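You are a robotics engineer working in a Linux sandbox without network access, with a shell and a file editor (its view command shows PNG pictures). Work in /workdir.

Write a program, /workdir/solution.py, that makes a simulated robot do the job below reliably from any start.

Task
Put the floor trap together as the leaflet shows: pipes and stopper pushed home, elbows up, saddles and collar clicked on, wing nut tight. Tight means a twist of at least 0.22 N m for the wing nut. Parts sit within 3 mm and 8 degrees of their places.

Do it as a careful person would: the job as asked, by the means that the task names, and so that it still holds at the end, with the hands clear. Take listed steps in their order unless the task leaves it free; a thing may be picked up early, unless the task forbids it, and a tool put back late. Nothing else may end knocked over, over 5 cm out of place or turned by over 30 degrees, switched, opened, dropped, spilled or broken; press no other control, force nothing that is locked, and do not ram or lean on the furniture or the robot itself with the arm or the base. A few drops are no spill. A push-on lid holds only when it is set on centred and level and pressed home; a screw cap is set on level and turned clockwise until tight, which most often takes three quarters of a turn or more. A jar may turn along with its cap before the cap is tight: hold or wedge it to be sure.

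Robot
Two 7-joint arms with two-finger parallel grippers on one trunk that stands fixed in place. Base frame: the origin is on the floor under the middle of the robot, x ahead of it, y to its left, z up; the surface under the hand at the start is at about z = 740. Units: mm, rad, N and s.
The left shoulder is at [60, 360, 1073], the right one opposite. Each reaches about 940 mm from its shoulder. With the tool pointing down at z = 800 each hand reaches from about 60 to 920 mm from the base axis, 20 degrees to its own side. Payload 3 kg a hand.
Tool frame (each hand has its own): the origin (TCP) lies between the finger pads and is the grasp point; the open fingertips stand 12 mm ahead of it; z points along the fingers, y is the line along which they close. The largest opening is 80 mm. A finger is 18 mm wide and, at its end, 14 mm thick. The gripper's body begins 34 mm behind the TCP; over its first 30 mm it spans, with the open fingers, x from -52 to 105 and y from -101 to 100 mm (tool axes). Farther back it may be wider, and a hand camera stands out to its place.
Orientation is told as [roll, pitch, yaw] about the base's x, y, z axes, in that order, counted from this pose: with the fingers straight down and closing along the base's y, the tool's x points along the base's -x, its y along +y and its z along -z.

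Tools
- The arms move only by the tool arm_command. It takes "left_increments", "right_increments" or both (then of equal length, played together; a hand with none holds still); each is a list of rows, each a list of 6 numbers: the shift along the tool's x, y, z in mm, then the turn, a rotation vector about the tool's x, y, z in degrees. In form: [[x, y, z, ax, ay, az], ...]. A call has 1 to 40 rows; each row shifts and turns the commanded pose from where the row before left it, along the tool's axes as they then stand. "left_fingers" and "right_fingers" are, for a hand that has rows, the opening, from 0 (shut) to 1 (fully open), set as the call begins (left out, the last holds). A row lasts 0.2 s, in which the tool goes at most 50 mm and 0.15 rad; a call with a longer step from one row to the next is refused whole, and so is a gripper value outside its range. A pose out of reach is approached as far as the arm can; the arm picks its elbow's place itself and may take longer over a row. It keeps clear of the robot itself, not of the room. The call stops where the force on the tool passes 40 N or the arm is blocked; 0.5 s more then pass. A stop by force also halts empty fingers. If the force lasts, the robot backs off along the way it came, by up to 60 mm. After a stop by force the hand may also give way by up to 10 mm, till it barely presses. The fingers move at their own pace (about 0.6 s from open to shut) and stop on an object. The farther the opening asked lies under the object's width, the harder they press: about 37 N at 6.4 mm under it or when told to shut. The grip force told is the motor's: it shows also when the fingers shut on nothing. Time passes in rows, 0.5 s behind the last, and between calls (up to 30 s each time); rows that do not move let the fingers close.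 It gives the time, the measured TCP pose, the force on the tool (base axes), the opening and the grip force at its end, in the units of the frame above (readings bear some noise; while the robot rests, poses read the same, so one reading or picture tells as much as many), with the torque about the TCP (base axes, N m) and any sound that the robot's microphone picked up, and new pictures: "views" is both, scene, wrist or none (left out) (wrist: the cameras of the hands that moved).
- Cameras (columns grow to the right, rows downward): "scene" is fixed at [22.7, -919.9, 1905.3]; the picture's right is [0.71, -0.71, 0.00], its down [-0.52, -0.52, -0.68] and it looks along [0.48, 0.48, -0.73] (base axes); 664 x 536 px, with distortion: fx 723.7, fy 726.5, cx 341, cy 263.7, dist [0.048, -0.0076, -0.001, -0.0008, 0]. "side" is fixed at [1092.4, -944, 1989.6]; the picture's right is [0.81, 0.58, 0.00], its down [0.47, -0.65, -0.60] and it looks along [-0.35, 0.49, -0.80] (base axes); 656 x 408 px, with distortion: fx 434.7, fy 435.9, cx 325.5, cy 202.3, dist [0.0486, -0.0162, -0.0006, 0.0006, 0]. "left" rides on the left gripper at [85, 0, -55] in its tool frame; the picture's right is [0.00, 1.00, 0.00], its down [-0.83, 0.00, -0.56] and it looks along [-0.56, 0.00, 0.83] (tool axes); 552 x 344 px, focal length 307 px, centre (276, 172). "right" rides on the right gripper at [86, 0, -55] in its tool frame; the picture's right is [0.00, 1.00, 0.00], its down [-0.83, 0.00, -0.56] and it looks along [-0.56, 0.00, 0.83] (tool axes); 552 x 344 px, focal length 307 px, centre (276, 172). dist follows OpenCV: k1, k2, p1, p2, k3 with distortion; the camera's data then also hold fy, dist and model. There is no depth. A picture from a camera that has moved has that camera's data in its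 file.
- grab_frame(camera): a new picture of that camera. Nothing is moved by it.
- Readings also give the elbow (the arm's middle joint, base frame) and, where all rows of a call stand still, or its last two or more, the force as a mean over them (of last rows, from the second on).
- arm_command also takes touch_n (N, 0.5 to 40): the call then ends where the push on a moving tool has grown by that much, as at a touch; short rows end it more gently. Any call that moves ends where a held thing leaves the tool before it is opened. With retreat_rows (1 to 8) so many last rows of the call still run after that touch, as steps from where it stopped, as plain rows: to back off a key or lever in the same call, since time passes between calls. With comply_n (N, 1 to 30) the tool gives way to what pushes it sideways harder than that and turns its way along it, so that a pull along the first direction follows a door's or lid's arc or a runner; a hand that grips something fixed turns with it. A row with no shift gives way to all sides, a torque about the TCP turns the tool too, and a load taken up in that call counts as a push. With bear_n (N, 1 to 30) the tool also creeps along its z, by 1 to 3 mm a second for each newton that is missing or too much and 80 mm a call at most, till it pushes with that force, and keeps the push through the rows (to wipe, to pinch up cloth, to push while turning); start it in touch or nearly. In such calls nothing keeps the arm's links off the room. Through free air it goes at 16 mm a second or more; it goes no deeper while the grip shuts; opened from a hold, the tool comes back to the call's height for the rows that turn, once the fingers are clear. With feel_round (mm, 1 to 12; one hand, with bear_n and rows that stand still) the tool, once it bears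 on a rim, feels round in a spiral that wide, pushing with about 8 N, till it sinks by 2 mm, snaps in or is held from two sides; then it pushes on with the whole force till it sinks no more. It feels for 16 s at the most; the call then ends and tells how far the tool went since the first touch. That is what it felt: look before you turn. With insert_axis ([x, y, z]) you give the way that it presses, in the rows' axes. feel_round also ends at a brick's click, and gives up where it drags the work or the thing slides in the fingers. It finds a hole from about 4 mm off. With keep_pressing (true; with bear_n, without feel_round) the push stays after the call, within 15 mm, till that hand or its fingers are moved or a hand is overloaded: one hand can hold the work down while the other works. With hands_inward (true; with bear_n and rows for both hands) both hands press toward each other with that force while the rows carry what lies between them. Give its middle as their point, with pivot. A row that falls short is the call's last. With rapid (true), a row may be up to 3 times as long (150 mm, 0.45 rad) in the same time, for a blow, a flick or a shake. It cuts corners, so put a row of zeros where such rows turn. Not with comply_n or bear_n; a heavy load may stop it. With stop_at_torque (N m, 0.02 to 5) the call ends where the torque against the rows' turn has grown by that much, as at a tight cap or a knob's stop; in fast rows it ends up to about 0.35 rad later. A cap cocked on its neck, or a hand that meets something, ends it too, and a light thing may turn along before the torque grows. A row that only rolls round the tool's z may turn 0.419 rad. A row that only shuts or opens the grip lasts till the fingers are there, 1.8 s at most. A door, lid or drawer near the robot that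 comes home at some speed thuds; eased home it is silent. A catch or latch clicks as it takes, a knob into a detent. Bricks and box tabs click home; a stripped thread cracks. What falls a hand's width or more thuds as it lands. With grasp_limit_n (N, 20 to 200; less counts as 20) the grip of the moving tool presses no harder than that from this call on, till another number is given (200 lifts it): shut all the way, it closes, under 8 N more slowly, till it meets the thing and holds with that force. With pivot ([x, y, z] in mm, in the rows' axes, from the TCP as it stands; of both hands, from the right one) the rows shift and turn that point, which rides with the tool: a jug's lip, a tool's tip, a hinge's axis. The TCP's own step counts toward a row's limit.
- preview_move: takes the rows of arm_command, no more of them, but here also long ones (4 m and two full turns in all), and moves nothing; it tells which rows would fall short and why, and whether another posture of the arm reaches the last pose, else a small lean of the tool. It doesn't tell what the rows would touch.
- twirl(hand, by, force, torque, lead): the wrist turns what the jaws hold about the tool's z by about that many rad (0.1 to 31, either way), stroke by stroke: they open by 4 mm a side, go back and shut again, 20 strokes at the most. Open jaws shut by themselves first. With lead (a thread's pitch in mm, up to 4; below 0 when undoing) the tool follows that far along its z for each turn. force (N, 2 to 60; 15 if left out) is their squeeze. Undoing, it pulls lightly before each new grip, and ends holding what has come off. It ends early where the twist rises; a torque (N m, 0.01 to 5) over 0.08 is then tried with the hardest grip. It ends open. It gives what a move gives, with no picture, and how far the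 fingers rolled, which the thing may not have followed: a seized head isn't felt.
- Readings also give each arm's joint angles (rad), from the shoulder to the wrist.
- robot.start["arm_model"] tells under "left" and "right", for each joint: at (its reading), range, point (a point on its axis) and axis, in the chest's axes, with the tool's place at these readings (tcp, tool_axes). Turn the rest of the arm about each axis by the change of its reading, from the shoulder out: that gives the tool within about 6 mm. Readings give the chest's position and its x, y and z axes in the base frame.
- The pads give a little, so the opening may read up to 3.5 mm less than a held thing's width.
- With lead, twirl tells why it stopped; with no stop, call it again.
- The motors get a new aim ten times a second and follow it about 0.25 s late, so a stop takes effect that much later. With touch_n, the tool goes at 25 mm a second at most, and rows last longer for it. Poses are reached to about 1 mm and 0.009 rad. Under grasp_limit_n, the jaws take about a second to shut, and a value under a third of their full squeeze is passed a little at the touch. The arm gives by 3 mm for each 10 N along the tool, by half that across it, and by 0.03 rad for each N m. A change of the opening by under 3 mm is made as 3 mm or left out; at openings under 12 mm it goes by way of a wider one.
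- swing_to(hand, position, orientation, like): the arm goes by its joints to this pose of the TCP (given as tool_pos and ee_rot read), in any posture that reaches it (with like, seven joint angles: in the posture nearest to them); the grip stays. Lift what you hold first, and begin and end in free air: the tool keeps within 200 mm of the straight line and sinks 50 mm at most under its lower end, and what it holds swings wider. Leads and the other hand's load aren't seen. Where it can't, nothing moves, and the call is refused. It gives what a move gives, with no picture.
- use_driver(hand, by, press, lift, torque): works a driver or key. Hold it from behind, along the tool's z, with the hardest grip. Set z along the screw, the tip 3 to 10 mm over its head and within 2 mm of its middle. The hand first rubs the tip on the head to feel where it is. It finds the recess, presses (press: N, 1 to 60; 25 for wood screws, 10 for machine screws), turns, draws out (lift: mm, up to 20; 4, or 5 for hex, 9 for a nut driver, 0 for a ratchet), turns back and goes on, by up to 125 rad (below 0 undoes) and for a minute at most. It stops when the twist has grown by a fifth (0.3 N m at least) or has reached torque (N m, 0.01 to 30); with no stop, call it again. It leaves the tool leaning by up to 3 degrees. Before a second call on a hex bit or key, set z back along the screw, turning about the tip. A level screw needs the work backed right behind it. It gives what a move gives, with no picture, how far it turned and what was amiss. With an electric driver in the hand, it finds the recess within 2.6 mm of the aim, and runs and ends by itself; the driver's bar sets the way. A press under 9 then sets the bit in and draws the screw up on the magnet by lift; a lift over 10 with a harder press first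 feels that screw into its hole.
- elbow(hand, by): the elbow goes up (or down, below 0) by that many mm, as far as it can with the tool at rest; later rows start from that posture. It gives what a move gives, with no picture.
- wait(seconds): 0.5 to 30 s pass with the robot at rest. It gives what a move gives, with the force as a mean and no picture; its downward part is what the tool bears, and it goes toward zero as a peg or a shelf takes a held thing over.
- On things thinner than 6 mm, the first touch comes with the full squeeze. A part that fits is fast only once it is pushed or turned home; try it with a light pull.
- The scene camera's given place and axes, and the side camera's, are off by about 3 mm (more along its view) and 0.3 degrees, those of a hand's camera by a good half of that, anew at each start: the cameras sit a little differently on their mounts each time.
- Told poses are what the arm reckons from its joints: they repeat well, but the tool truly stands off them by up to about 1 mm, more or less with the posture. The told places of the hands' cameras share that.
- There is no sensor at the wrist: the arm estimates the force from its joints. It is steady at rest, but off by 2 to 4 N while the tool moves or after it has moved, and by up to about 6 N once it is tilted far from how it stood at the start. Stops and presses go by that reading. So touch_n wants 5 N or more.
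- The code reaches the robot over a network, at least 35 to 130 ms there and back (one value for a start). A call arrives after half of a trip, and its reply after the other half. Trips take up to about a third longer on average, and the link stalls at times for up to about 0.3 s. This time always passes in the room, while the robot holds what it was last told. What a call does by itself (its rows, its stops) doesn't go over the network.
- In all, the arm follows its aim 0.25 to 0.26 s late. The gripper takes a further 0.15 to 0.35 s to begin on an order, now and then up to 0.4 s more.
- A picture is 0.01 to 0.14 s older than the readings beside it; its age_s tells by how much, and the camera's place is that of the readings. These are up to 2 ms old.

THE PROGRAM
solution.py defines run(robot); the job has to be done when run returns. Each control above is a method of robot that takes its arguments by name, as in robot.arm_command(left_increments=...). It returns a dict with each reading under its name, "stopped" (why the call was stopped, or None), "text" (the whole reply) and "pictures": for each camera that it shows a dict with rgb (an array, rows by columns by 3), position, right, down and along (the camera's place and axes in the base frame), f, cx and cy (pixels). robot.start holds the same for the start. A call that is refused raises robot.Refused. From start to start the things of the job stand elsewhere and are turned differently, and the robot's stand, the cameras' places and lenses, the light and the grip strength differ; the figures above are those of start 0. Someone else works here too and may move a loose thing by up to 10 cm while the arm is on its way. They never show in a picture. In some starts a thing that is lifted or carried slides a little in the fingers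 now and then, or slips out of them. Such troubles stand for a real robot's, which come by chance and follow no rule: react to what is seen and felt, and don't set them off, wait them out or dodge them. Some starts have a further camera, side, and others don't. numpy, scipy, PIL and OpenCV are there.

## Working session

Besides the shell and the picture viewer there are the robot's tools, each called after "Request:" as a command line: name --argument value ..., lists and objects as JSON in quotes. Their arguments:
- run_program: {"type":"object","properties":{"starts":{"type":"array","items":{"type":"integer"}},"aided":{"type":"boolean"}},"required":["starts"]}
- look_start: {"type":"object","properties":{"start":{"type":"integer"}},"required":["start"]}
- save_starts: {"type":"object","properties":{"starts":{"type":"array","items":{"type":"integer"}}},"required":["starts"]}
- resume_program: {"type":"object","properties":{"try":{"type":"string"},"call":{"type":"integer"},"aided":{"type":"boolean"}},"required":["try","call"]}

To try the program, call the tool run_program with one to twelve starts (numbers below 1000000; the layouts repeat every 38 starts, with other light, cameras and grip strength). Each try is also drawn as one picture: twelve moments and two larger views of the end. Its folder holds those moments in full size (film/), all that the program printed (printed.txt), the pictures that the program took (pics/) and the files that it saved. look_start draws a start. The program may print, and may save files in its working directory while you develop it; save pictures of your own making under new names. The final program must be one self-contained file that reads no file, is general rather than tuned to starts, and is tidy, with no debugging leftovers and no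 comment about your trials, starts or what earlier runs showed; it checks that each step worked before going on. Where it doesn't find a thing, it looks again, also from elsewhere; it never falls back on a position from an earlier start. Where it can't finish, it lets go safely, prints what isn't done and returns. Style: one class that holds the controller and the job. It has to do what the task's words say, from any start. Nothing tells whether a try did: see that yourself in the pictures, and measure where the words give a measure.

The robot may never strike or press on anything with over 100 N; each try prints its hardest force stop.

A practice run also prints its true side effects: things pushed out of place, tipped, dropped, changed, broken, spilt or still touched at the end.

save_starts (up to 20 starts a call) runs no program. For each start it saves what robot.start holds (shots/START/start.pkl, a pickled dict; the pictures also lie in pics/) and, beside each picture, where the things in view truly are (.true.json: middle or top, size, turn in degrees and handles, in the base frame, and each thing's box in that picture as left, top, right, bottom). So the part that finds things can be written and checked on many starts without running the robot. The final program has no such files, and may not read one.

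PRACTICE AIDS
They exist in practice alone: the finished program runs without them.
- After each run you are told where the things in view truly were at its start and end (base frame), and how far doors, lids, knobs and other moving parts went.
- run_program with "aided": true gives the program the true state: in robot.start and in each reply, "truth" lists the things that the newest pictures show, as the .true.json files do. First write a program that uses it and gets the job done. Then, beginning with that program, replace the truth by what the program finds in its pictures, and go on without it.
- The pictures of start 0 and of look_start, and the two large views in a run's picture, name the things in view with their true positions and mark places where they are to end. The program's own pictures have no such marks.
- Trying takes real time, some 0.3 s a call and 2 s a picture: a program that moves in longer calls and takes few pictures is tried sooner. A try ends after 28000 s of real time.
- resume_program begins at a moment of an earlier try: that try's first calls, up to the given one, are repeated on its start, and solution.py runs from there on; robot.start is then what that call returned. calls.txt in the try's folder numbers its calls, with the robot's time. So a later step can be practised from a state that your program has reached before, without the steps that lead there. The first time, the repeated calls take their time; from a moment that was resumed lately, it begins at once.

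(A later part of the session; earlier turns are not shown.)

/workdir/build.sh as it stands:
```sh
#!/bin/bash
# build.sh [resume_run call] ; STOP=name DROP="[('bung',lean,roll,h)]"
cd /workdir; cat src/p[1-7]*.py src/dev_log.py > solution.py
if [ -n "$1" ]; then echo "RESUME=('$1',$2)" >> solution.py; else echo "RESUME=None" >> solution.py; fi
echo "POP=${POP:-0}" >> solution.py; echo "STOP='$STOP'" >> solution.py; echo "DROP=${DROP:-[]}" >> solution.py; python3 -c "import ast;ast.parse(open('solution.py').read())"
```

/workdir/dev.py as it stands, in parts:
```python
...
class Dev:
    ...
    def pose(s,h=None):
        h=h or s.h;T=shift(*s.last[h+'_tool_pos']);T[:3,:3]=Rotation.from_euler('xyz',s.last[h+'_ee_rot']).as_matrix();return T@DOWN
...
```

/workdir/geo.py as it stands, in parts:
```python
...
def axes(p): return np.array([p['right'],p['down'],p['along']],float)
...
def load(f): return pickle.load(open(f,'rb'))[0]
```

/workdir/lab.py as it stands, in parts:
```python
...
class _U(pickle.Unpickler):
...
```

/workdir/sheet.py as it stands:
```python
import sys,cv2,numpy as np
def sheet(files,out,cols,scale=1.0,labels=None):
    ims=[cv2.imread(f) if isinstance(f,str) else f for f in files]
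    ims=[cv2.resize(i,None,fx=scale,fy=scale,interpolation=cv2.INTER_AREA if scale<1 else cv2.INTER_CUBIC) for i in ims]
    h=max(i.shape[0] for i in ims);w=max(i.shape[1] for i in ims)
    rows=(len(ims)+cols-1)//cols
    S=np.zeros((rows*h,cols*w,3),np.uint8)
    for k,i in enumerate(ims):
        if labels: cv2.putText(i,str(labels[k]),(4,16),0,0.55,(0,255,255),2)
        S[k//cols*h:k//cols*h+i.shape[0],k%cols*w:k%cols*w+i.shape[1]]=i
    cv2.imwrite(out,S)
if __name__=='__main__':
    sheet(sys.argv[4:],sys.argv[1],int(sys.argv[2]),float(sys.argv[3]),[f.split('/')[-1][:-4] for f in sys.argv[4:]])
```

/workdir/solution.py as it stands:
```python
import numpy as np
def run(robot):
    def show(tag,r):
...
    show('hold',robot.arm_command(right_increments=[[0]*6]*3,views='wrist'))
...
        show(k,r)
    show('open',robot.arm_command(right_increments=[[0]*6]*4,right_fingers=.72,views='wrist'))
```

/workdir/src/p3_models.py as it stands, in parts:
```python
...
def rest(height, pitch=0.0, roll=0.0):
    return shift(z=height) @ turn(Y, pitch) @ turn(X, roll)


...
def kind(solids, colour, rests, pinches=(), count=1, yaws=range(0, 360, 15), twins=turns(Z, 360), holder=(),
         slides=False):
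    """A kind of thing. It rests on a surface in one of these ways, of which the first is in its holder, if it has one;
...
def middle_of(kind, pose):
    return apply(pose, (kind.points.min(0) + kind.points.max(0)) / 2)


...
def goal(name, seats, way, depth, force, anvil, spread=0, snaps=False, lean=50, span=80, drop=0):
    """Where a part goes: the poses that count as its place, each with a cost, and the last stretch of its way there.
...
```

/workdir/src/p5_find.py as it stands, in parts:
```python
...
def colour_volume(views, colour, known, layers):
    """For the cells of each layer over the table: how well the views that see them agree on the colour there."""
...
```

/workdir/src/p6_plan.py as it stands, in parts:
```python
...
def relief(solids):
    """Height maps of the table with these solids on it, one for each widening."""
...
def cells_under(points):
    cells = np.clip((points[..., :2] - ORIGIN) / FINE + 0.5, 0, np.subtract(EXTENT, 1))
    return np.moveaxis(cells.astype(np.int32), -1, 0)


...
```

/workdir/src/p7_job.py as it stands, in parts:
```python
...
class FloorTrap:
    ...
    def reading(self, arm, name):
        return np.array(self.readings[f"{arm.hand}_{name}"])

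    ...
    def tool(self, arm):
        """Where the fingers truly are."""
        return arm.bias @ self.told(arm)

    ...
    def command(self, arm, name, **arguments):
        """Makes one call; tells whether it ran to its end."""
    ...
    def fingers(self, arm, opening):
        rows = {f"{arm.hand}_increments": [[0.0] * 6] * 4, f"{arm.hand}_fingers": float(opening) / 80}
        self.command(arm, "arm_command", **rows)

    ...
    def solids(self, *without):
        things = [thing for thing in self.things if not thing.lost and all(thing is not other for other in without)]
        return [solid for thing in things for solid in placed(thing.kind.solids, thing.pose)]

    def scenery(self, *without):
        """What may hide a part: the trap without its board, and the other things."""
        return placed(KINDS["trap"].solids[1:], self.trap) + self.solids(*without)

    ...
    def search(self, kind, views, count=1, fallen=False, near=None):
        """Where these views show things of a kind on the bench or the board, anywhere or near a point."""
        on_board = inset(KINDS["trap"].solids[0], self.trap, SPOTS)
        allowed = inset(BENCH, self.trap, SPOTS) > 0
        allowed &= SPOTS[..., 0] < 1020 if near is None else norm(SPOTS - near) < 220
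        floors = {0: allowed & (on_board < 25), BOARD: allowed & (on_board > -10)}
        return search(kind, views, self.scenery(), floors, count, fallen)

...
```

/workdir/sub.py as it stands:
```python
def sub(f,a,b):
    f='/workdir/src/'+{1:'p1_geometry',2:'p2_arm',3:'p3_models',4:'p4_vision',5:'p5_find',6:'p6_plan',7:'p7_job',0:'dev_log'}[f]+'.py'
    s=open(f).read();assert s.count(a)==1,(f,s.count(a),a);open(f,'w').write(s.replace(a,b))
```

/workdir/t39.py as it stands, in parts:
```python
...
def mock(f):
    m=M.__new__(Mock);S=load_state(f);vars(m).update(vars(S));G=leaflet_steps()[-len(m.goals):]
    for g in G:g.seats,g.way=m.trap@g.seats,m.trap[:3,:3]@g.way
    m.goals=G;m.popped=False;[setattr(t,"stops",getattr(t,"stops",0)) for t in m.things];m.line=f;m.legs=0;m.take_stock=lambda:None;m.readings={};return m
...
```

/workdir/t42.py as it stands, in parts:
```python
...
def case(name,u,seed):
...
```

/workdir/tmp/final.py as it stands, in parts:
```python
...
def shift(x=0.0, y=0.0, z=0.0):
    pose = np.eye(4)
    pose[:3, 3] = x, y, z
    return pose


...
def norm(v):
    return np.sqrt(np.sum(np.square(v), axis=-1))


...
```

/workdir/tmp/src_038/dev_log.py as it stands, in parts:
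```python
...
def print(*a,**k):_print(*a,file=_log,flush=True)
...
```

Request:
resume_program --try "runs/039_start111" --call 759 --aided true

```text
start 111: the program ran to its end; ended at 1406 s after 19 calls; force stops 0; side effects: none; picture: runs/040_start111/film.png
truly, at the start (base frame, mm): test bung middle [821.0, 164.0, 756.0], turned 23.0 degrees; test bung middle [511.0, 336.0, 756.0], turned -92.0 degrees; test bung middle [850.0, 472.0, 756.0], turned 19.0 degrees; siphon baffle middle [731.0, -205.0, 787.0], turned -90.0 degrees; sealing lid middle [527.0, -431.0, 752.0], turned 119.0 degrees; inlet branch middle [507.0, 488.0, 777.0], turned -172.0 degrees; pipe saddle middle [791.0, -71.0, 748.0], turned -107.0 degrees; inlet branch middle [599.0, 480.0, 777.0], turned -170.0 degrees; pipe saddle middle [814.0, -233.0, 748.0], turned -34.0 degrees; inlet branch middle [689.0, 397.0, 777.0], turned 176.0 degrees; pipe saddle middle [607.0, -142.0, 769.0], turned -107.0 degrees; blanking stopper middle [827.0, 312.0, 763.0], turned 145.0 degrees; outlet pipe middle [768.0, 445.0, 772.0], turned -180.0 degrees; riser collar middle [743.0, -380.0, 759.0], turned 25.0 degrees; wing nut middle [524.0, -296.0, 750.0], turned -167.0 degrees
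truly, at the end (base frame, mm): test bung middle [694.0, -78.0, 831.0], turned 90.0 degrees; test bung middle [694.0, 219.0, 832.0], turned 88.0 degrees; test bung middle [519.0, -22.0, 831.0], turned 90.0 degrees; siphon baffle middle [669.0, 70.0, 830.0], turned 90.0 degrees; sealing lid middle [645.0, 70.0, 892.0], turned -34.0 degrees; inlet branch middle [548.0, 0.0, 791.0], turned -54.0 degrees; pipe saddle middle [677.0, -28.0, 784.0], turned -72.0 degrees; inlet branch middle [682.0, 183.0, 791.0], turned 162.0 degrees; pipe saddle middle [562.0, 9.0, 784.0], turned -144.0 degrees; inlet branch middle [682.0, -44.0, 791.0], turned 18.0 degrees; pipe saddle middle [677.0, 168.0, 784.0], turned -108.0 degrees; blanking stopper middle [580.0, 117.0, 777.0], turned -126.0 degrees; outlet pipe middle [754.0, 70.0, 814.0], turned 90.0 degrees; riser collar middle [645.0, 70.0, 868.0], turned -117.0 degrees; wing nut middle [645.0, 70.0, 915.0], turned -77.0 degrees; leaflet middle [995.0, 76.0, 873.0], turned -92.0 degrees
start yaw 85.0 T [-0.09, -0.14, 0.42] w 17.1 [('seal', [645.0, 70.0, 893.0], -33.0), ('wing', [645.0, 70.0, 916.0], -60.0)] []
hold yaw 85.2 T [-0.03, -0.01, 0.32] w 17.1 [('seal', [645.0, 70.0, 893.0], -33.0), ('wing', [645.0, 70.0, 916.0], -60.0)] []
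open yaw 85.2 T [0.01, 0.01, 0.28] w 57.1 [('seal', [645.0, 70.0, 893.0], -33.0), ('wing', [645.0, 70.0, 916.0], -60.0)] []
wait yaw 85.2 T [0.01, 0.03, 0.28] w 57.1 [('seal', [645.0, 70.0, 893.0], -33.0), ('wing', [645.0, 70.0, 916.0], -60.0)] []
shut yaw 85.4 T [0.03, 0.19, 0.48] w 16.8 [('seal', [645.0, 70.0, 893.0], -33.0), ('wing', [645.0, 70.0, 916.0], -60.0)] []
0 yaw 82.4 T [-0.12, -0.05, 0.36] w 17.1 [('seal', [645.0, 70.0, 893.0], -34.0), ('wing', [645.0, 70.0, 916.0], -62.0)] []
1 yaw 79.8 T [0.05, -0.01, 0.51] w 17.1 [('seal', [645.0, 70.0, 892.0], -34.0), ('wing', [645.0, 70.0, 915.0], -64.0)] []
2 yaw 76.7 T [0.26, 0.28, 0.71] w 17.1 [('seal', [645.0, 70.0, 892.0], -34.0), ('wing', [645.0, 70.0, 915.0], -67.0)] []
3 yaw 73.9 T [-0.55, -0.16, 0.48] w 17.4 [('seal', [645.0, 70.0, 892.0], -34.0), ('wing', [645.0, 70.0, 915.0], -69.0)] []
4 yaw 71.2 T [-0.16, -0.12, 0.49] w 17.4 [('seal', [645.0, 70.0, 892.0], -34.0), ('wing', [645.0, 70.0, 915.0], -72.0)] []
5 yaw 68.3 T [-0.16, -0.07, 0.46] w 17.4 [('seal', [645.0, 70.0, 892.0], -34.0), ('wing', [645.0, 70.0, 915.0], -75.0)] []
6 yaw 65.3 T [0.19, 0.11, 0.95] w 17.7 [('seal', [645.0, 70.0, 892.0], -34.0), ('wing', [645.0, 70.0, 915.0], -77.0)] []
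open yaw 64.2 T [-0.16, 0.07, 0.26] w 57.7 [('seal', [645.0, 70.0, 892.0], -34.0), ('wing', [645.0, 70.0, 915.0], -77.0)] []
```

```bash
cd /workdir && cat runs/040_start111/printed.txt | cut -c1-220; ./build.sh
```

```text
start yaw 85.0 T [-0.09, -0.14, 0.42] w 17.1 [('seal', [645.0, 70.0, 893.0], -33.0), ('wing', [645.0, 70.0, 916.0], -60.0)] []
hold yaw 85.2 T [-0.03, -0.01, 0.32] w 17.1 [('seal', [645.0, 70.0, 893.0], -33.0), ('wing', [645.0, 70.0, 916.0], -60.0)] []
open yaw 85.2 T [0.01, 0.01, 0.28] w 57.1 [('seal', [645.0, 70.0, 893.0], -33.0), ('wing', [645.0, 70.0, 916.0], -60.0)] []
wait yaw 85.2 T [0.01, 0.03, 0.28] w 57.1 [('seal', [645.0, 70.0, 893.0], -33.0), ('wing', [645.0, 70.0, 916.0], -60.0)] []
shut yaw 85.4 T [0.03, 0.19, 0.48] w 16.8 [('seal', [645.0, 70.0, 893.0], -33.0), ('wing', [645.0, 70.0, 916.0], -60.0)] []
0 yaw 82.4 T [-0.12, -0.05, 0.36] w 17.1 [('seal', [645.0, 70.0, 893.0], -34.0), ('wing', [645.0, 70.0, 916.0], -62.0)] []
1 yaw 79.8 T [0.05, -0.01, 0.51] w 17.1 [('seal', [645.0, 70.0, 892.0], -34.0), ('wing', [645.0, 70.0, 915.0], -64.0)] []
2 yaw 76.7 T [0.26, 0.28, 0.71] w 17.1 [('seal', [645.0, 70.0, 892.0], -34.0), ('wing', [645.0, 70.0, 915.0], -67.0)] []
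3 yaw 73.9 T [-0.55, -0.16, 0.48] w 17.4 [('seal', [645.0, 70.0, 892.0], -34.0), ('wing', [645.0, 70.0, 915.0], -69.0)] []
4 yaw 71.2 T [-0.16, -0.12, 0.49] w 17.4 [('seal', [645.0, 70.0, 892.0], -34.0), ('wing', [645.0, 70.0, 915.0], -72.0)] []
5 yaw 68.3 T [-0.16, -0.07, 0.46] w 17.4 [('seal', [645.0, 70.0, 892.0], -34.0), ('wing', [645.0, 70.0, 915.0], -75.0)] []
6 yaw 65.3 T [0.19, 0.11, 0.95] w 17.7 [('seal', [645.0, 70.0, 892.0], -34.0), ('wing', [645.0, 70.0, 915.0], -77.0)] []
open yaw 64.2 T [-0.16, 0.07, 0.26] w 57.7 [('seal', [645.0, 70.0, 892.0], -34.0), ('wing', [645.0, 70.0, 915.0], -77.0)] []
```

```bash
cd /workdir && cat > solution.py <<'E'
import numpy as np
def run(robot):
    def show(tag,r):
        T=[r['right_wrist_torque'][2]]+[robot.wait(seconds=.5)['right_wrist_torque'][2] for _ in range(5)]
        t=[(x['name'][:4],x.get('centre',x.get('middle'))[2],round(x['yaw'])) for x in r.get('truth',[]) if 'nut' in x['name'] or 'lid' in x['name']]
        print(tag,'yaw %.1f'%np.degrees(r['right_ee_rot'][2]),'T',T,'w',r['right_gripper_width'],t,[l for l in r['text'].split('\n') if 'heard' in l],r['stopped'] or '')
    show('hold',robot.arm_command(right_increments=[[0]*6]*3,views='wrist'))
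    for k in range(22):
        r=robot.arm_command(right_increments=[[0,0,0,0,0,4]],views='wrist' if k%3==0 else 'none')
        show(k,r)
    show('open',robot.arm_command(right_increments=[[0]*6]*4,right_fingers=.72,views='wrist'))
E
```

```text
(no output)
```

Request:
resume_program --try "runs/039_start111" --call 759 --aided true

```text
start 111: the program ran to its end; ended at 1534 s after 144 calls; force stops 0; side effects: none; picture: runs/041_start111/film.png
truly, at the start (base frame, mm): test bung middle [821.0, 164.0, 756.0], turned 23.0 degrees; test bung middle [511.0, 336.0, 756.0], turned -92.0 degrees; test bung middle [850.0, 472.0, 756.0], turned 19.0 degrees; siphon baffle middle [731.0, -205.0, 787.0], turned -90.0 degrees; sealing lid middle [527.0, -431.0, 752.0], turned 119.0 degrees; inlet branch middle [507.0, 488.0, 777.0], turned -172.0 degrees; pipe saddle middle [791.0, -71.0, 748.0], turned -107.0 degrees; inlet branch middle [599.0, 480.0, 777.0], turned -170.0 degrees; pipe saddle middle [814.0, -233.0, 748.0], turned -34.0 degrees; inlet branch middle [689.0, 397.0, 777.0], turned 176.0 degrees; pipe saddle middle [607.0, -142.0, 769.0], turned -107.0 degrees; blanking stopper middle [827.0, 312.0, 763.0], turned 145.0 degrees; outlet pipe middle [768.0, 445.0, 772.0], turned -180.0 degrees; riser collar middle [743.0, -380.0, 759.0], turned 25.0 degrees; wing nut middle [524.0, -296.0, 750.0], turned -167.0 degrees
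truly, at the end (base frame, mm): test bung middle [694.0, -78.0, 831.0], turned 90.0 degrees; test bung middle [694.0, 219.0, 832.0], turned 88.0 degrees; test bung middle [519.0, -22.0, 831.0], turned 90.0 degrees; sealing lid middle [645.0, 70.0, 892.0], turned -34.0 degrees; inlet branch middle [548.0, 0.0, 791.0], turned -54.0 degrees; pipe saddle middle [677.0, -28.0, 784.0], turned -72.0 degrees; inlet branch middle [682.0, 183.0, 791.0], turned 162.0 degrees; pipe saddle middle [562.0, 9.0, 784.0], turned -144.0 degrees; inlet branch middle [682.0, -44.0, 791.0], turned 18.0 degrees; pipe saddle middle [677.0, 168.0, 784.0], turned -108.0 degrees; blanking stopper middle [580.0, 117.0, 777.0], turned -126.0 degrees; outlet pipe middle [754.0, 70.0, 814.0], turned 90.0 degrees; riser collar middle [645.0, 70.0, 868.0], turned -117.0 degrees; wing nut middle [645.0, 70.0, 915.0], turned -131.0 degrees; leaflet middle [995.0, 76.0, 873.0], turned -92.0 degrees
 w 17.1 [('seal', 893.0, -33), ('wing', 916.0, -60)] [] 
0 yaw 82.0 T [0.76, 0.45, 0.41, 0.57, 0.47, 0.41] w 17.1 [('seal', 893.0, -33), ('wing', 916.0, -62)] [] 
1 yaw 78.2 T [0.63, 0.36, 0.43, 0.47, 0.5, 0.29] w 17.1 [('seal', 892.0, -34), ('wing', 915.0, -66)] [] 
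2 yaw 74.4 T [0.85, 0.51, 0.58, 0.45, 0.39, 0.37] w 17.1 [('seal', 892.0, -34), ('wing', 915.0, -69)] [] 
3 yaw 70.3 T [1.0, 0.82, 0.74, 0.57, 0.56, 0.76] w 17.4 [('seal', 892.0, -34), ('wing', 915.0, -73)] [] 
4 yaw 66.7 T [1.15, 0.85, 0.98, 0.71, 0.71, 0.83] w 17.4 [('seal', 892.0, -34), ('wing', 915.0, -76)] [] 
5 yaw 62.6 T [1.31, 1.01, 0.99, 0.74, 0.68, 0.69] w 17.4 [('seal', 892.0, -34), ('wing', 915.0, -80)] [] 
6 yaw 59.1 T [1.2, 1.01, 0.91, 0.9, 0.78, 0.75] w 17.7 [('seal', 892.0, -34), ('wing', 915.0, -83)] [] 
7 yaw 55.2 T [1.35, 1.05, 0.8, 0.89, 0.7, 0.67] w 17.7 [('seal', 892.0, -34), ('wing', 915.0, -87)] [] 
8 yaw 51.2 T [1.33, 1.04, 1.01, 0.88, 0.85, 0.87] w 17.7 [('seal', 892.0, -34), ('wing', 915.0, -91)] [] 
9 yaw 47.5 T [1.44, 1.16, 0.94, 0.84, 0.81, 0.82] w 17.7 [('seal', 892.0, -34), ('wing', 915.0, -94)] [] 
10 yaw 43.5 T [1.53, 1.2, 1.06, 0.97, 0.88, 0.88] w 18.3 [('seal', 892.0, -34), ('wing', 915.0, -97)] [] 
11 yaw 39.5 T [1.64, 1.27, 1.16, 1.0, 0.94, 0.97] w 19.7 [('seal', 892.0, -34), ('wing', 915.0, -99)] [] 
12 yaw 36.0 T [1.62, 1.2, 1.1, 0.95, 0.98, 0.89] w 20.3 [('seal', 892.0, -34), ('wing', 915.0, -101)] [] 
13 yaw 32.0 T [1.73, 1.4, 1.18, 1.09, 1.06, 1.02] w 21.5 [('seal', 892.0, -34), ('wing', 915.0, -104)] [] 
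14 yaw 28.2 T [2.02, 1.58, 1.34, 1.31, 1.22, 1.1] w 21.8 [('seal', 892.0, -34), ('wing', 915.0, -107)] [] 
15 yaw 24.3 T [1.88, 1.44, 1.25, 1.23, 1.06, 1.14] w 22.0 [('seal', 892.0, -34), ('wing', 915.0, -110)] [] 
16 yaw 20.5 T [2.02, 1.6, 1.22, 1.1, 1.04, 0.97] w 22.9 [('seal', 892.0, -34), ('wing', 915.0, -113)] [] 
17 yaw 16.8 T [2.18, 1.69, 1.38, 1.22, 1.26, 1.14] w 23.5 [('seal', 892.0, -34), ('wing', 915.0, -116)] [] 
18 yaw 13.0 T [2.37, 1.69, 1.4, 1.19, 1.18, 1.21] w 24.1 [('seal', 892.0, -34), ('wing', 915.0, -119)] [] 
19 yaw 8.8 T [2.08, 1.73, 1.34, 1.28, 1.26, 1.16] w 24.6 [('seal', 892.0, -34), ('wing', 915.0, -122)] [] 
20 yaw 5.1 T [2.4, 1.95, 1.52, 1.38, 1.27, 1.18] w 25.2 [('seal', 892.0, -34), ('wing', 915.0, -125)] [] 
21 yaw 1.2 T [2.5, 1.87, 1.58, 1.35, 1.26, 1.28] w 25.8 [('seal', 892.0, -34), ('wing', 915.0, -128)] [] 
open yaw -1.3 T [0.22, 0.22, 0.23, 0.2, 0.21, 0.22] w 58.0 [('seal', 892.0, -34), ('wing', 915.0, -131)] []
```

```bash
cd /workdir && cat runs/$(ls runs | tail -1)/printed.txt | cut -c1-200; ./build.sh
```

```text
hold yaw 85.2 T [0.32, 0.37, 0.34, 0.31, 0.44, 0.54] w 17.1 [('seal', 893.0, -33), ('wing', 916.0, -60)] [] 
0 yaw 82.0 T [0.76, 0.45, 0.41, 0.57, 0.47, 0.41] w 17.1 [('seal', 893.0, -33), ('wing', 916.0, -62)] [] 
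1 yaw 78.2 T [0.63, 0.36, 0.43, 0.47, 0.5, 0.29] w 17.1 [('seal', 892.0, -34), ('wing', 915.0, -66)] [] 
2 yaw 74.4 T [0.85, 0.51, 0.58, 0.45, 0.39, 0.37] w 17.1 [('seal', 892.0, -34), ('wing', 915.0, -69)] [] 
3 yaw 70.3 T [1.0, 0.82, 0.74, 0.57, 0.56, 0.76] w 17.4 [('seal', 892.0, -34), ('wing', 915.0, -73)] [] 
4 yaw 66.7 T [1.15, 0.85, 0.98, 0.71, 0.71, 0.83] w 17.4 [('seal', 892.0, -34), ('wing', 915.0, -76)] [] 
5 yaw 62.6 T [1.31, 1.01, 0.99, 0.74, 0.68, 0.69] w 17.4 [('seal', 892.0, -34), ('wing', 915.0, -80)] [] 
6 yaw 59.1 T [1.2, 1.01, 0.91, 0.9, 0.78, 0.75] w 17.7 [('seal', 892.0, -34), ('wing', 915.0, -83)] [] 
7 yaw 55.2 T [1.35, 1.05, 0.8, 0.89, 0.7, 0.67] w 17.7 [('seal', 892.0, -34), ('wing', 915.0, -87)] [] 
8 yaw 51.2 T [1.33, 1.04, 1.01, 0.88, 0.85, 0.87] w 17.7 [('seal', 892.0, -34), ('wing', 915.0, -91)] [] 
9 yaw 47.5 T [1.44, 1.16, 0.94, 0.84, 0.81, 0.82] w 17.7 [('seal', 892.0, -34), ('wing', 915.0, -94)] [] 
10 yaw 43.5 T [1.53, 1.2, 1.06, 0.97, 0.88, 0.88] w 18.3 [('seal', 892.0, -34), ('wing', 915.0, -97)] [] 
11 yaw 39.5 T [1.64, 1.27, 1.16, 1.0, 0.94, 0.97] w 19.7 [('seal', 892.0, -34), ('wing', 915.0, -99)] [] 
12 yaw 36.0 T [1.62, 1.2, 1.1, 0.95, 0.98, 0.89] w 20.3 [('seal', 892.0, -34), ('wing', 915.0, -101)] [] 
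13 yaw 32.0 T [1.73, 1.4, 1.18, 1.09, 1.06, 1.02] w 21.5 [('seal', 892.0, -34), ('wing', 915.0, -104)] [] 
14 yaw 28.2 T [2.02, 1.58, 1.34, 1.31, 1.22, 1.1] w 21.8 [('seal', 892.0, -34), ('wing', 915.0, -107)] [] 
15 yaw 24.3 T [1.88, 1.44, 1.25, 1.23, 1.06, 1.14] w 22.0 [('seal', 892.0, -34), ('wing', 915.0, -110)] [] 
16 yaw 20.5 T [2.02, 1.6, 1.22, 1.1, 1.04, 0.97] w 22.9 [('seal', 892.0, -34), ('wing', 915.0, -113)] [] 
17 yaw 16.8 T [2.18, 1.69, 1.38, 1.22, 1.26, 1.14] w 23.5 [('seal', 892.0, -34), ('wing', 915.0, -116)] [] 
18 yaw 13.0 T [2.37, 1.69, 1.4, 1.19, 1.18, 1.21] w 24.1 [('seal', 892.0, -34), ('wing', 915.0, -119)] [] 
19 yaw 8.8 T [2.08, 1.73, 1.34, 1.28, 1.26, 1.16] w 24.6 [('seal', 892.0, -34), ('wing', 915.0, -122)] [] 
20 yaw 5.1 T [2.4, 1.95, 1.52, 1.38, 1.27, 1.18] w 25.2 [('seal', 892.0, -34), ('wing', 915.0, -125)] [] 
21 yaw 1.2 T [2.5, 1.87, 1.58, 1.35, 1.26, 1.28] w 25.8 [('seal', 892.0, -34), ('wing', 915.0, -128)] [] 
open yaw -1.3 T [0.22, 0.22, 0.23, 0.2, 0.21, 0.22] w 58.0 [('seal', 892.0, -34), ('wing', 915.0, -131)] [] 
```

```bash
cd /workdir && for d in runs/039_start1{00,02,03,04,05,06,07,08,09,10,11} runs/038_start{27,28,31,32,33,35}; do python3 - $d <<'E'
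import sys,re,numpy as np
L=[re.search(r'screw (.) .* T(-?[\d.]+) w([\d.]+)',l) for l in open(sys.argv[1]+'/log.txt') if ' screw ' in l];L=[(m[1],float(m[2]),float(m[3])) for m in L if m]
o=[(t) for h,t,w in L if w>40];print(sys.argv[1][-8:],L[0][0],'after opening %.2f±%.2f'%(np.mean(o[0::2]),np.std(o[0::2])),'after turning back %.2f±%.2f'%(np.mean(o[1::2]),np.std(o[1::2])),'final',L[-1][1],'strokes',len(o)//2)
E
done; grep -n "def screw" -A32 src/p7_job.py | sed -n 1,34p; tail -3 solution.py
```

```text
start100 r after opening 0.05±0.05 after turning back 0.02±0.05 final 0.63 strokes 12
start102 l after opening -0.27±0.09 after turning back -0.30±0.09 final 0.69 strokes 12
start103 r after opening 0.06±0.05 after turning back 0.05±0.06 final 0.64 strokes 12
start104 r after opening 0.04±0.05 after turning back 0.02±0.08 final 0.64 strokes 11
start105 r after opening -0.01±0.06 after turning back -0.03±0.07 final 0.66 strokes 13
start106 r after opening -0.02±0.08 after turning back -0.03±0.08 final 0.76 strokes 12
start107 r after opening -0.01±0.08 after turning back -0.05±0.06 final 0.73 strokes 12
start108 r after opening 0.13±0.09 after turning back 0.08±0.08 final 0.63 strokes 11
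start109 l after opening 0.12±0.06 after turning back 0.11±0.09 final 0.64 strokes 13
start110 r after opening -0.03±0.03 after turning back -0.09±0.06 final 0.62 strokes 11
start111 r after opening 0.21±0.08 after turning back 0.19±0.07 final 0.65 strokes 13
_start27 r after opening -0.05±0.11 after turning back -0.08±0.09 final 0.71 strokes 13
_start28 r after opening -0.06±0.07 after turning back -0.08±0.06 final 0.65 strokes 12
_start31 r after opening 0.18±0.09 after turning back 0.13±0.11 final 0.68 strokes 12
_start32 r after opening 0.17±0.06 after turning back 0.06±0.06 final 0.61 strokes 11
_start33 l after opening 0.06±0.09 after turning back -0.02±0.05 final 0.75 strokes 13
_start35 r after opening -0.10±0.08 after turning back -0.07±0.03 final 0.71 strokes 12
428:    def screw(self, arm):
429-        """Turns the nut down, in half turns with a new grip for each; tells whether it got tight."""
430-        thing, grip, arm.opening = arm.held, arm.grip, 58
431-        lowest = self.trap[2, 3] + 168.5
432-        height = max(lowest, self.tool(arm)[2, 3] + 0.5)
433-        sense = np.sign(arm.chain.axes[6] @ arm.chain.tool[:3, 2])
434-
435-        def roll(degrees, rise=0.0, **options):
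436-            nut, shares = self.aimed(arm) @ inverse(grip), np.linspace(0, 1, 2 + int(abs(degrees) / 20))[1:]
437-            poses = [shift(*nut[:3, 3] + share * rise * Z) @ turn(Z, -share * degrees) @ shift(*-nut[:3, 3]) @ nut
438-                     for share in shares]
439-            return self.move(arm, *(pose @ grip for pose in poses), spin=20, **options)
440-
441-        for _ in range(30):
442-            stroke = max(0, 90 + sense * np.degrees(arm.chain.limits[6].mean() - self.reading(arm, "joint angles")[6]))
443-            sink = min(PITCH * stroke / 360, height - lowest)
444-            if stroke > 10 and not roll(stroke, -sink, stop_at_torque=0.35):
445-                for _ in range(24):
446-                    roll(4)
447-                    self.command(arm, "wait", seconds=0.5)
448-                    if self.reading(arm, "wrist_torque")[2] > TWIST:
449-                        return True
450-            arm.held, height = None, height - sink
451-            self.fingers(arm, arm.opening)
452-            roll(-180, height - self.aimed(arm)[2, 3])
453-            self.fingers(arm, 0)
454-            arm.held = thing
455-        return False
456-
457-    def press(self, thing, goal):
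458-        """Presses a part home with the fingertips; returns the arm that is over it afterwards, if one gets there."""
459-        plan = pressing(self.chains, goal, thing.pose, self.map_without())
460-        if not np.isfinite(plan.cost):
POP=0
STOP=''
DROP=[]
```

```bash
cd /workdir && export OMP_NUM_THREADS=1 && cp -r src tmp/src_039 && cat > e21.py <<'E'
from sub import sub
sub(7,"""PITCH, TWIST = 1.25, 0.6  # the nut's thread in mm, and the torque reading in N m that leaves it surely tight""",
"""PITCH, TWIST = 1.25, 0.5  # the nut's thread in mm, and the twist in N m that it has to withstand, with room to spare""")
sub(7,'''    def screw(self, arm):
''','''    def twist(self, arm):
        """The torque about the vertical after a short rest."""
        self.command(arm, "wait", seconds=0.5)
        return self.reading(arm, "wrist_torque")[2]

    def screw(self, arm):
''')
sub(7,"""        sense = np.sign(arm.chain.axes[6] @ arm.chain.tool[:3, 2])
""","""        sense, idle = np.sign(arm.chain.axes[6] @ arm.chain.tool[:3, 2]), [self.twist(arm)]
""")
sub(7,"""                    self.command(arm, "wait", seconds=0.5)
                    if self.reading(arm, "wrist_torque")[2] > TWIST:
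                        return True
            arm.held, height = None, height - sink
            self.fingers(arm, arm.opening)
""","""                    if all(self.twist(arm) - np.median(idle) > TWIST for _ in range(4)):
                        return True
            arm.held, height = None, height - sink
            self.fingers(arm, arm.opening)
            idle.append(self.reading(arm, "wrist_torque")[2])
""")
sub(5,'''def search(kind, views, known, floors, count=1, fallen=False):
    """The best rated places, apart from each other, where things of a kind rest or, if fallen, lie anyhow.
    The floors tell, for each height over the table, the cells at which a thing may stand at that height."""
    volume = colour_volume(views, kind.colour, known, 16)
''','''def search(kind, views, known, masked, floors, count=1, fallen=False, hints=()):
    """The best rated places, apart from each other, where things of a kind rest or, if fallen, lie anyhow.
    The floors tell, for each height over the table, the cells at which a thing may stand at that height.
    Colour that shows on the masked solids is passed over; the hints are poses to try in any case."""
    volume = colour_volume(views, kind.colour, masked, int((max(floors) + STENCIL) / LAYER) + 1)
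''')
sub(5,"""[:6 + 6 * count + 48 * fallen]]
""","""[:6 + 6 * count + 48 * fallen]] + list(hints)
""")
sub(5,"[999, 999, 83]","[999, 999, STENCIL]")
sub(5,"""ANY = (-9, 9)
""","""STENCIL = 83  # up to this height a thing's shape is matched against the colours
ANY = (-9, 9)
""")
sub(5,"and points just around it, all within the layers.","and points just around it.")
sub(7,"""sum(views.values(), []), [], {0:""","""sum(views.values(), []), [], [], {0:""")
sub(7,"""        return search(kind, views, self.scenery(), floors, count, fallen)
""",'''        return search(kind, views, self.scenery(), self.scenery(), floors, count, fallen)

    def search_trap(self, kind, views):
        """Where these views show a part that has fallen into its seat, or that lies on the trap in any other way."""
        tops = relief(self.scenery())[(4, *cells_under(SPOTS))] - TABLE
        near = norm(SPOTS - self.trap[:3, 3]) < 200
        floors = {floor: near & (tops > floor) for floor in range(12, 160, 12)}
        alike = self.solids(*(thing for thing in self.things if thing.kind.colour != kind.colour))
        seats = [shift(*-back * goal.way) @ goal.seats[0] for goal in self.goals if goal.kind is kind
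                 for back in np.arange(-goal.drop, goal.depth + 1, 5)]
        return search(kind, views, self.scenery(), alike, floors, 1, True, seats)
''')
E
python3 e21.py && grep -n "_U\|load_state" lab.py | head; ls runs/039_start101/views*; cat > t50.py <<'E'
from t39 import *
from lab import _U
def load_views(f):
    V,things,trap=_U(open('/workdir/runs/'+f,'rb')).load()
    for v in V:
        v.rgb=v.rgb.astype(np.float32)+12;v.slopes=[cv2.Sobel(v.rgb,-1,dx,1-dx,scale=.125) for dx in (1,0)]
    return V,things,trap
if __name__=='__main__':
    m=mock(sys.argv[1]);V,m.things,m.trap=load_views(sys.argv[2])
    for n in sys.argv[3:]:
        t0=time.time();R=m.search_trap(KINDS[n],V)
        print(n,' '.join('%.2f q%.2f/%d %s %s'%(r.score,r.quality,r.seen,(middle_of(KINDS[n],r.pose)).round(1),r.pose[2,:3].round(2)) for r in R),'t%.0f'%(time.time()-t0),flush=True)
E
(timeout 550 python3 t50.py 039_start101/state_662.pkl 039_start101/views_732.pkl saddle bung nut stopper > tmp/a1.txt 2>&1 & timeout 550 python3 t50.py 039_start101/state_662.pkl 039_start101/views_732.pkl collar lid outlet baffle branch > tmp/a2.txt 2>&1; wait); cat tmp/a1.txt tmp/a2.txt
```

```text
35:class _U(pickle.Unpickler):
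38:    V,things,trap=_U(open('/workdir/runs/'+f,'rb')).load()
42:def load_state(f):
43:    s=FloorTrap.__new__(FloorTrap);vars(s).update(_U(open('/workdir/runs/'+f,'rb')).load());s.chains=[a.chain for a in s.arms];s.map_without();return s
runs/039_start101/views_169.pkl
runs/039_start101/views_242.pkl
runs/039_start101/views_336.pkl
runs/039_start101/views_732.pkl
runs/039_start101/views_775.pkl
runs/039_start101/views_789.pkl
runs/039_start101/views_833.pkl
runs/039_start101/views_848.pkl
saddle 0.64 q0.54/274 [561.5 -40.8 784.5] [-0. -0.  1.] t43
bung 0.47 q0.47/209 [ 693.3 -128.6  829.1] [0.03 0.04 1.  ] t30
nut 0.20 q0.32/9 [637.1  25.8 933.7] [0.31 0.06 0.95] t23
stopper 0.41 q0.23/37 [635.5 -11.1 774. ] [-1.   -0.03  0.05] t15
collar 0.27 q0.23/789 [643.1  14.8 841.9] [-0.07  0.04 -1.  ] t17
lid 0.21 q0.22/346 [637.5   4.8 926.1] [0.68 0.03 0.73] t16
outlet 0.28 q0.22/216 [640.5  -9.7 806.8] [-1.    0.03 -0.01] t15
baffle 0.42 q0.31/103 [664.3   3.9 920.9] [-0.   -0.74  0.67] t29
branch 0.17 q0.13/172 [605.   22.8 795. ] [-0.04 -0.1   0.99] t53
```

```bash
cd /workdir && ls && wc -l src/*.py && cat build.sh && cat sub.py && cat ev.sh
```

```text
ba.py
base.py
build.sh
crop.py
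dev.py
e1.py
e10.py
e11.py
e12.py
e13.py
e14.py
e15.py
e16.py
e17.py
e2.py
e20.py
e21.py
e3.py
e4.py
e5.py
e6.py
e7.py
e8.py
e9.py
ev.sh
exp.py
geo.py
kin.py
lab.py
last.sh
m_grip.py
m_parts.py
m_trap.py
m_trap2.py
m_trap3.py
m_x.py
meas.py
mon.sh
pics
runs
sheet.py
shots
solution.py
src
stable.py
start0
sub.py
t1.py
t10.py
t11.py
t12.py
t13.py
t14.py
t15.py
t16.py
t17.py
t18.py
t19.py
t2.py
t20.py
t21.py
t22.py
t23.py
t24.py
t25.py
t26.py
t27.py
t28.py
t29.py
t3.py
t30.py
t31.py
t32.py
t33.py
t34.py
t35.py
t36.py
t37.py
t38.py
t39.py
t4.py
t40.py
t41.py
t42.py
t43.py
t44.py
t5.py
t50.py
t6.py
t7.py
t8.py
t9.py
tmp
truth.py
    22 src/dev_feel.py
    23 src/dev_inspect.py
   127 src/dev_log.py
    19 src/dev_side.py
   167 src/p1_geometry.py
    56 src/p2_arm.py
   174 src/p3_models.py
   141 src/p4_vision.py
   176 src/p5_find.py
   310 src/p6_plan.py
   720 src/p7_job.py
  1935 total
#!/bin/bash
# build.sh [resume_run call] ; STOP=name DROP="[('bung',lean,roll,h)]"
cd /workdir; cat src/p[1-7]*.py src/dev_log.py > solution.py
if [ -n "$1" ]; then echo "RESUME=('$1',$2)" >> solution.py; else echo "RESUME=None" >> solution.py; fi
echo "POP=${POP:-0}" >> solution.py; echo "STOP='$STOP'" >> solution.py; echo "DROP=${DROP:-[]}" >> solution.py; python3 -c "import ast;ast.parse(open('solution.py').read())"
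def sub(f,a,b):
    f='/workdir/src/'+{1:'p1_geometry',2:'p2_arm',3:'p3_models',4:'p4_vision',5:'p5_find',6:'p6_plan',7:'p7_job',0:'dev_log'}[f]+'.py'
    s=open(f).read();assert s.count(a)==1,(f,s.count(a),a);open(f,'w').write(s.replace(a,b))
#!/bin/bash
# ev.sh run : the notable events of a run
for d in "$@"; do echo "== $d"; grep -E "Trying|While|Stopping|Not done|put together|Traceback|Error|seek|review|search|DROP|PRESS [^c]|LOST|REFUSED|passed its limit|leant|thud|crack|left the|end pics|blocked|slid|fell|tight F" runs/$d/log.txt | sed 's/F\[[^]]*\] T[-0-9.]* //; s/(the readings.*//; s/  */ /g' | cut -c1-${W:-130} | uniq -c | sed 's/^ *1 //' | head -${N:-25}; done
```

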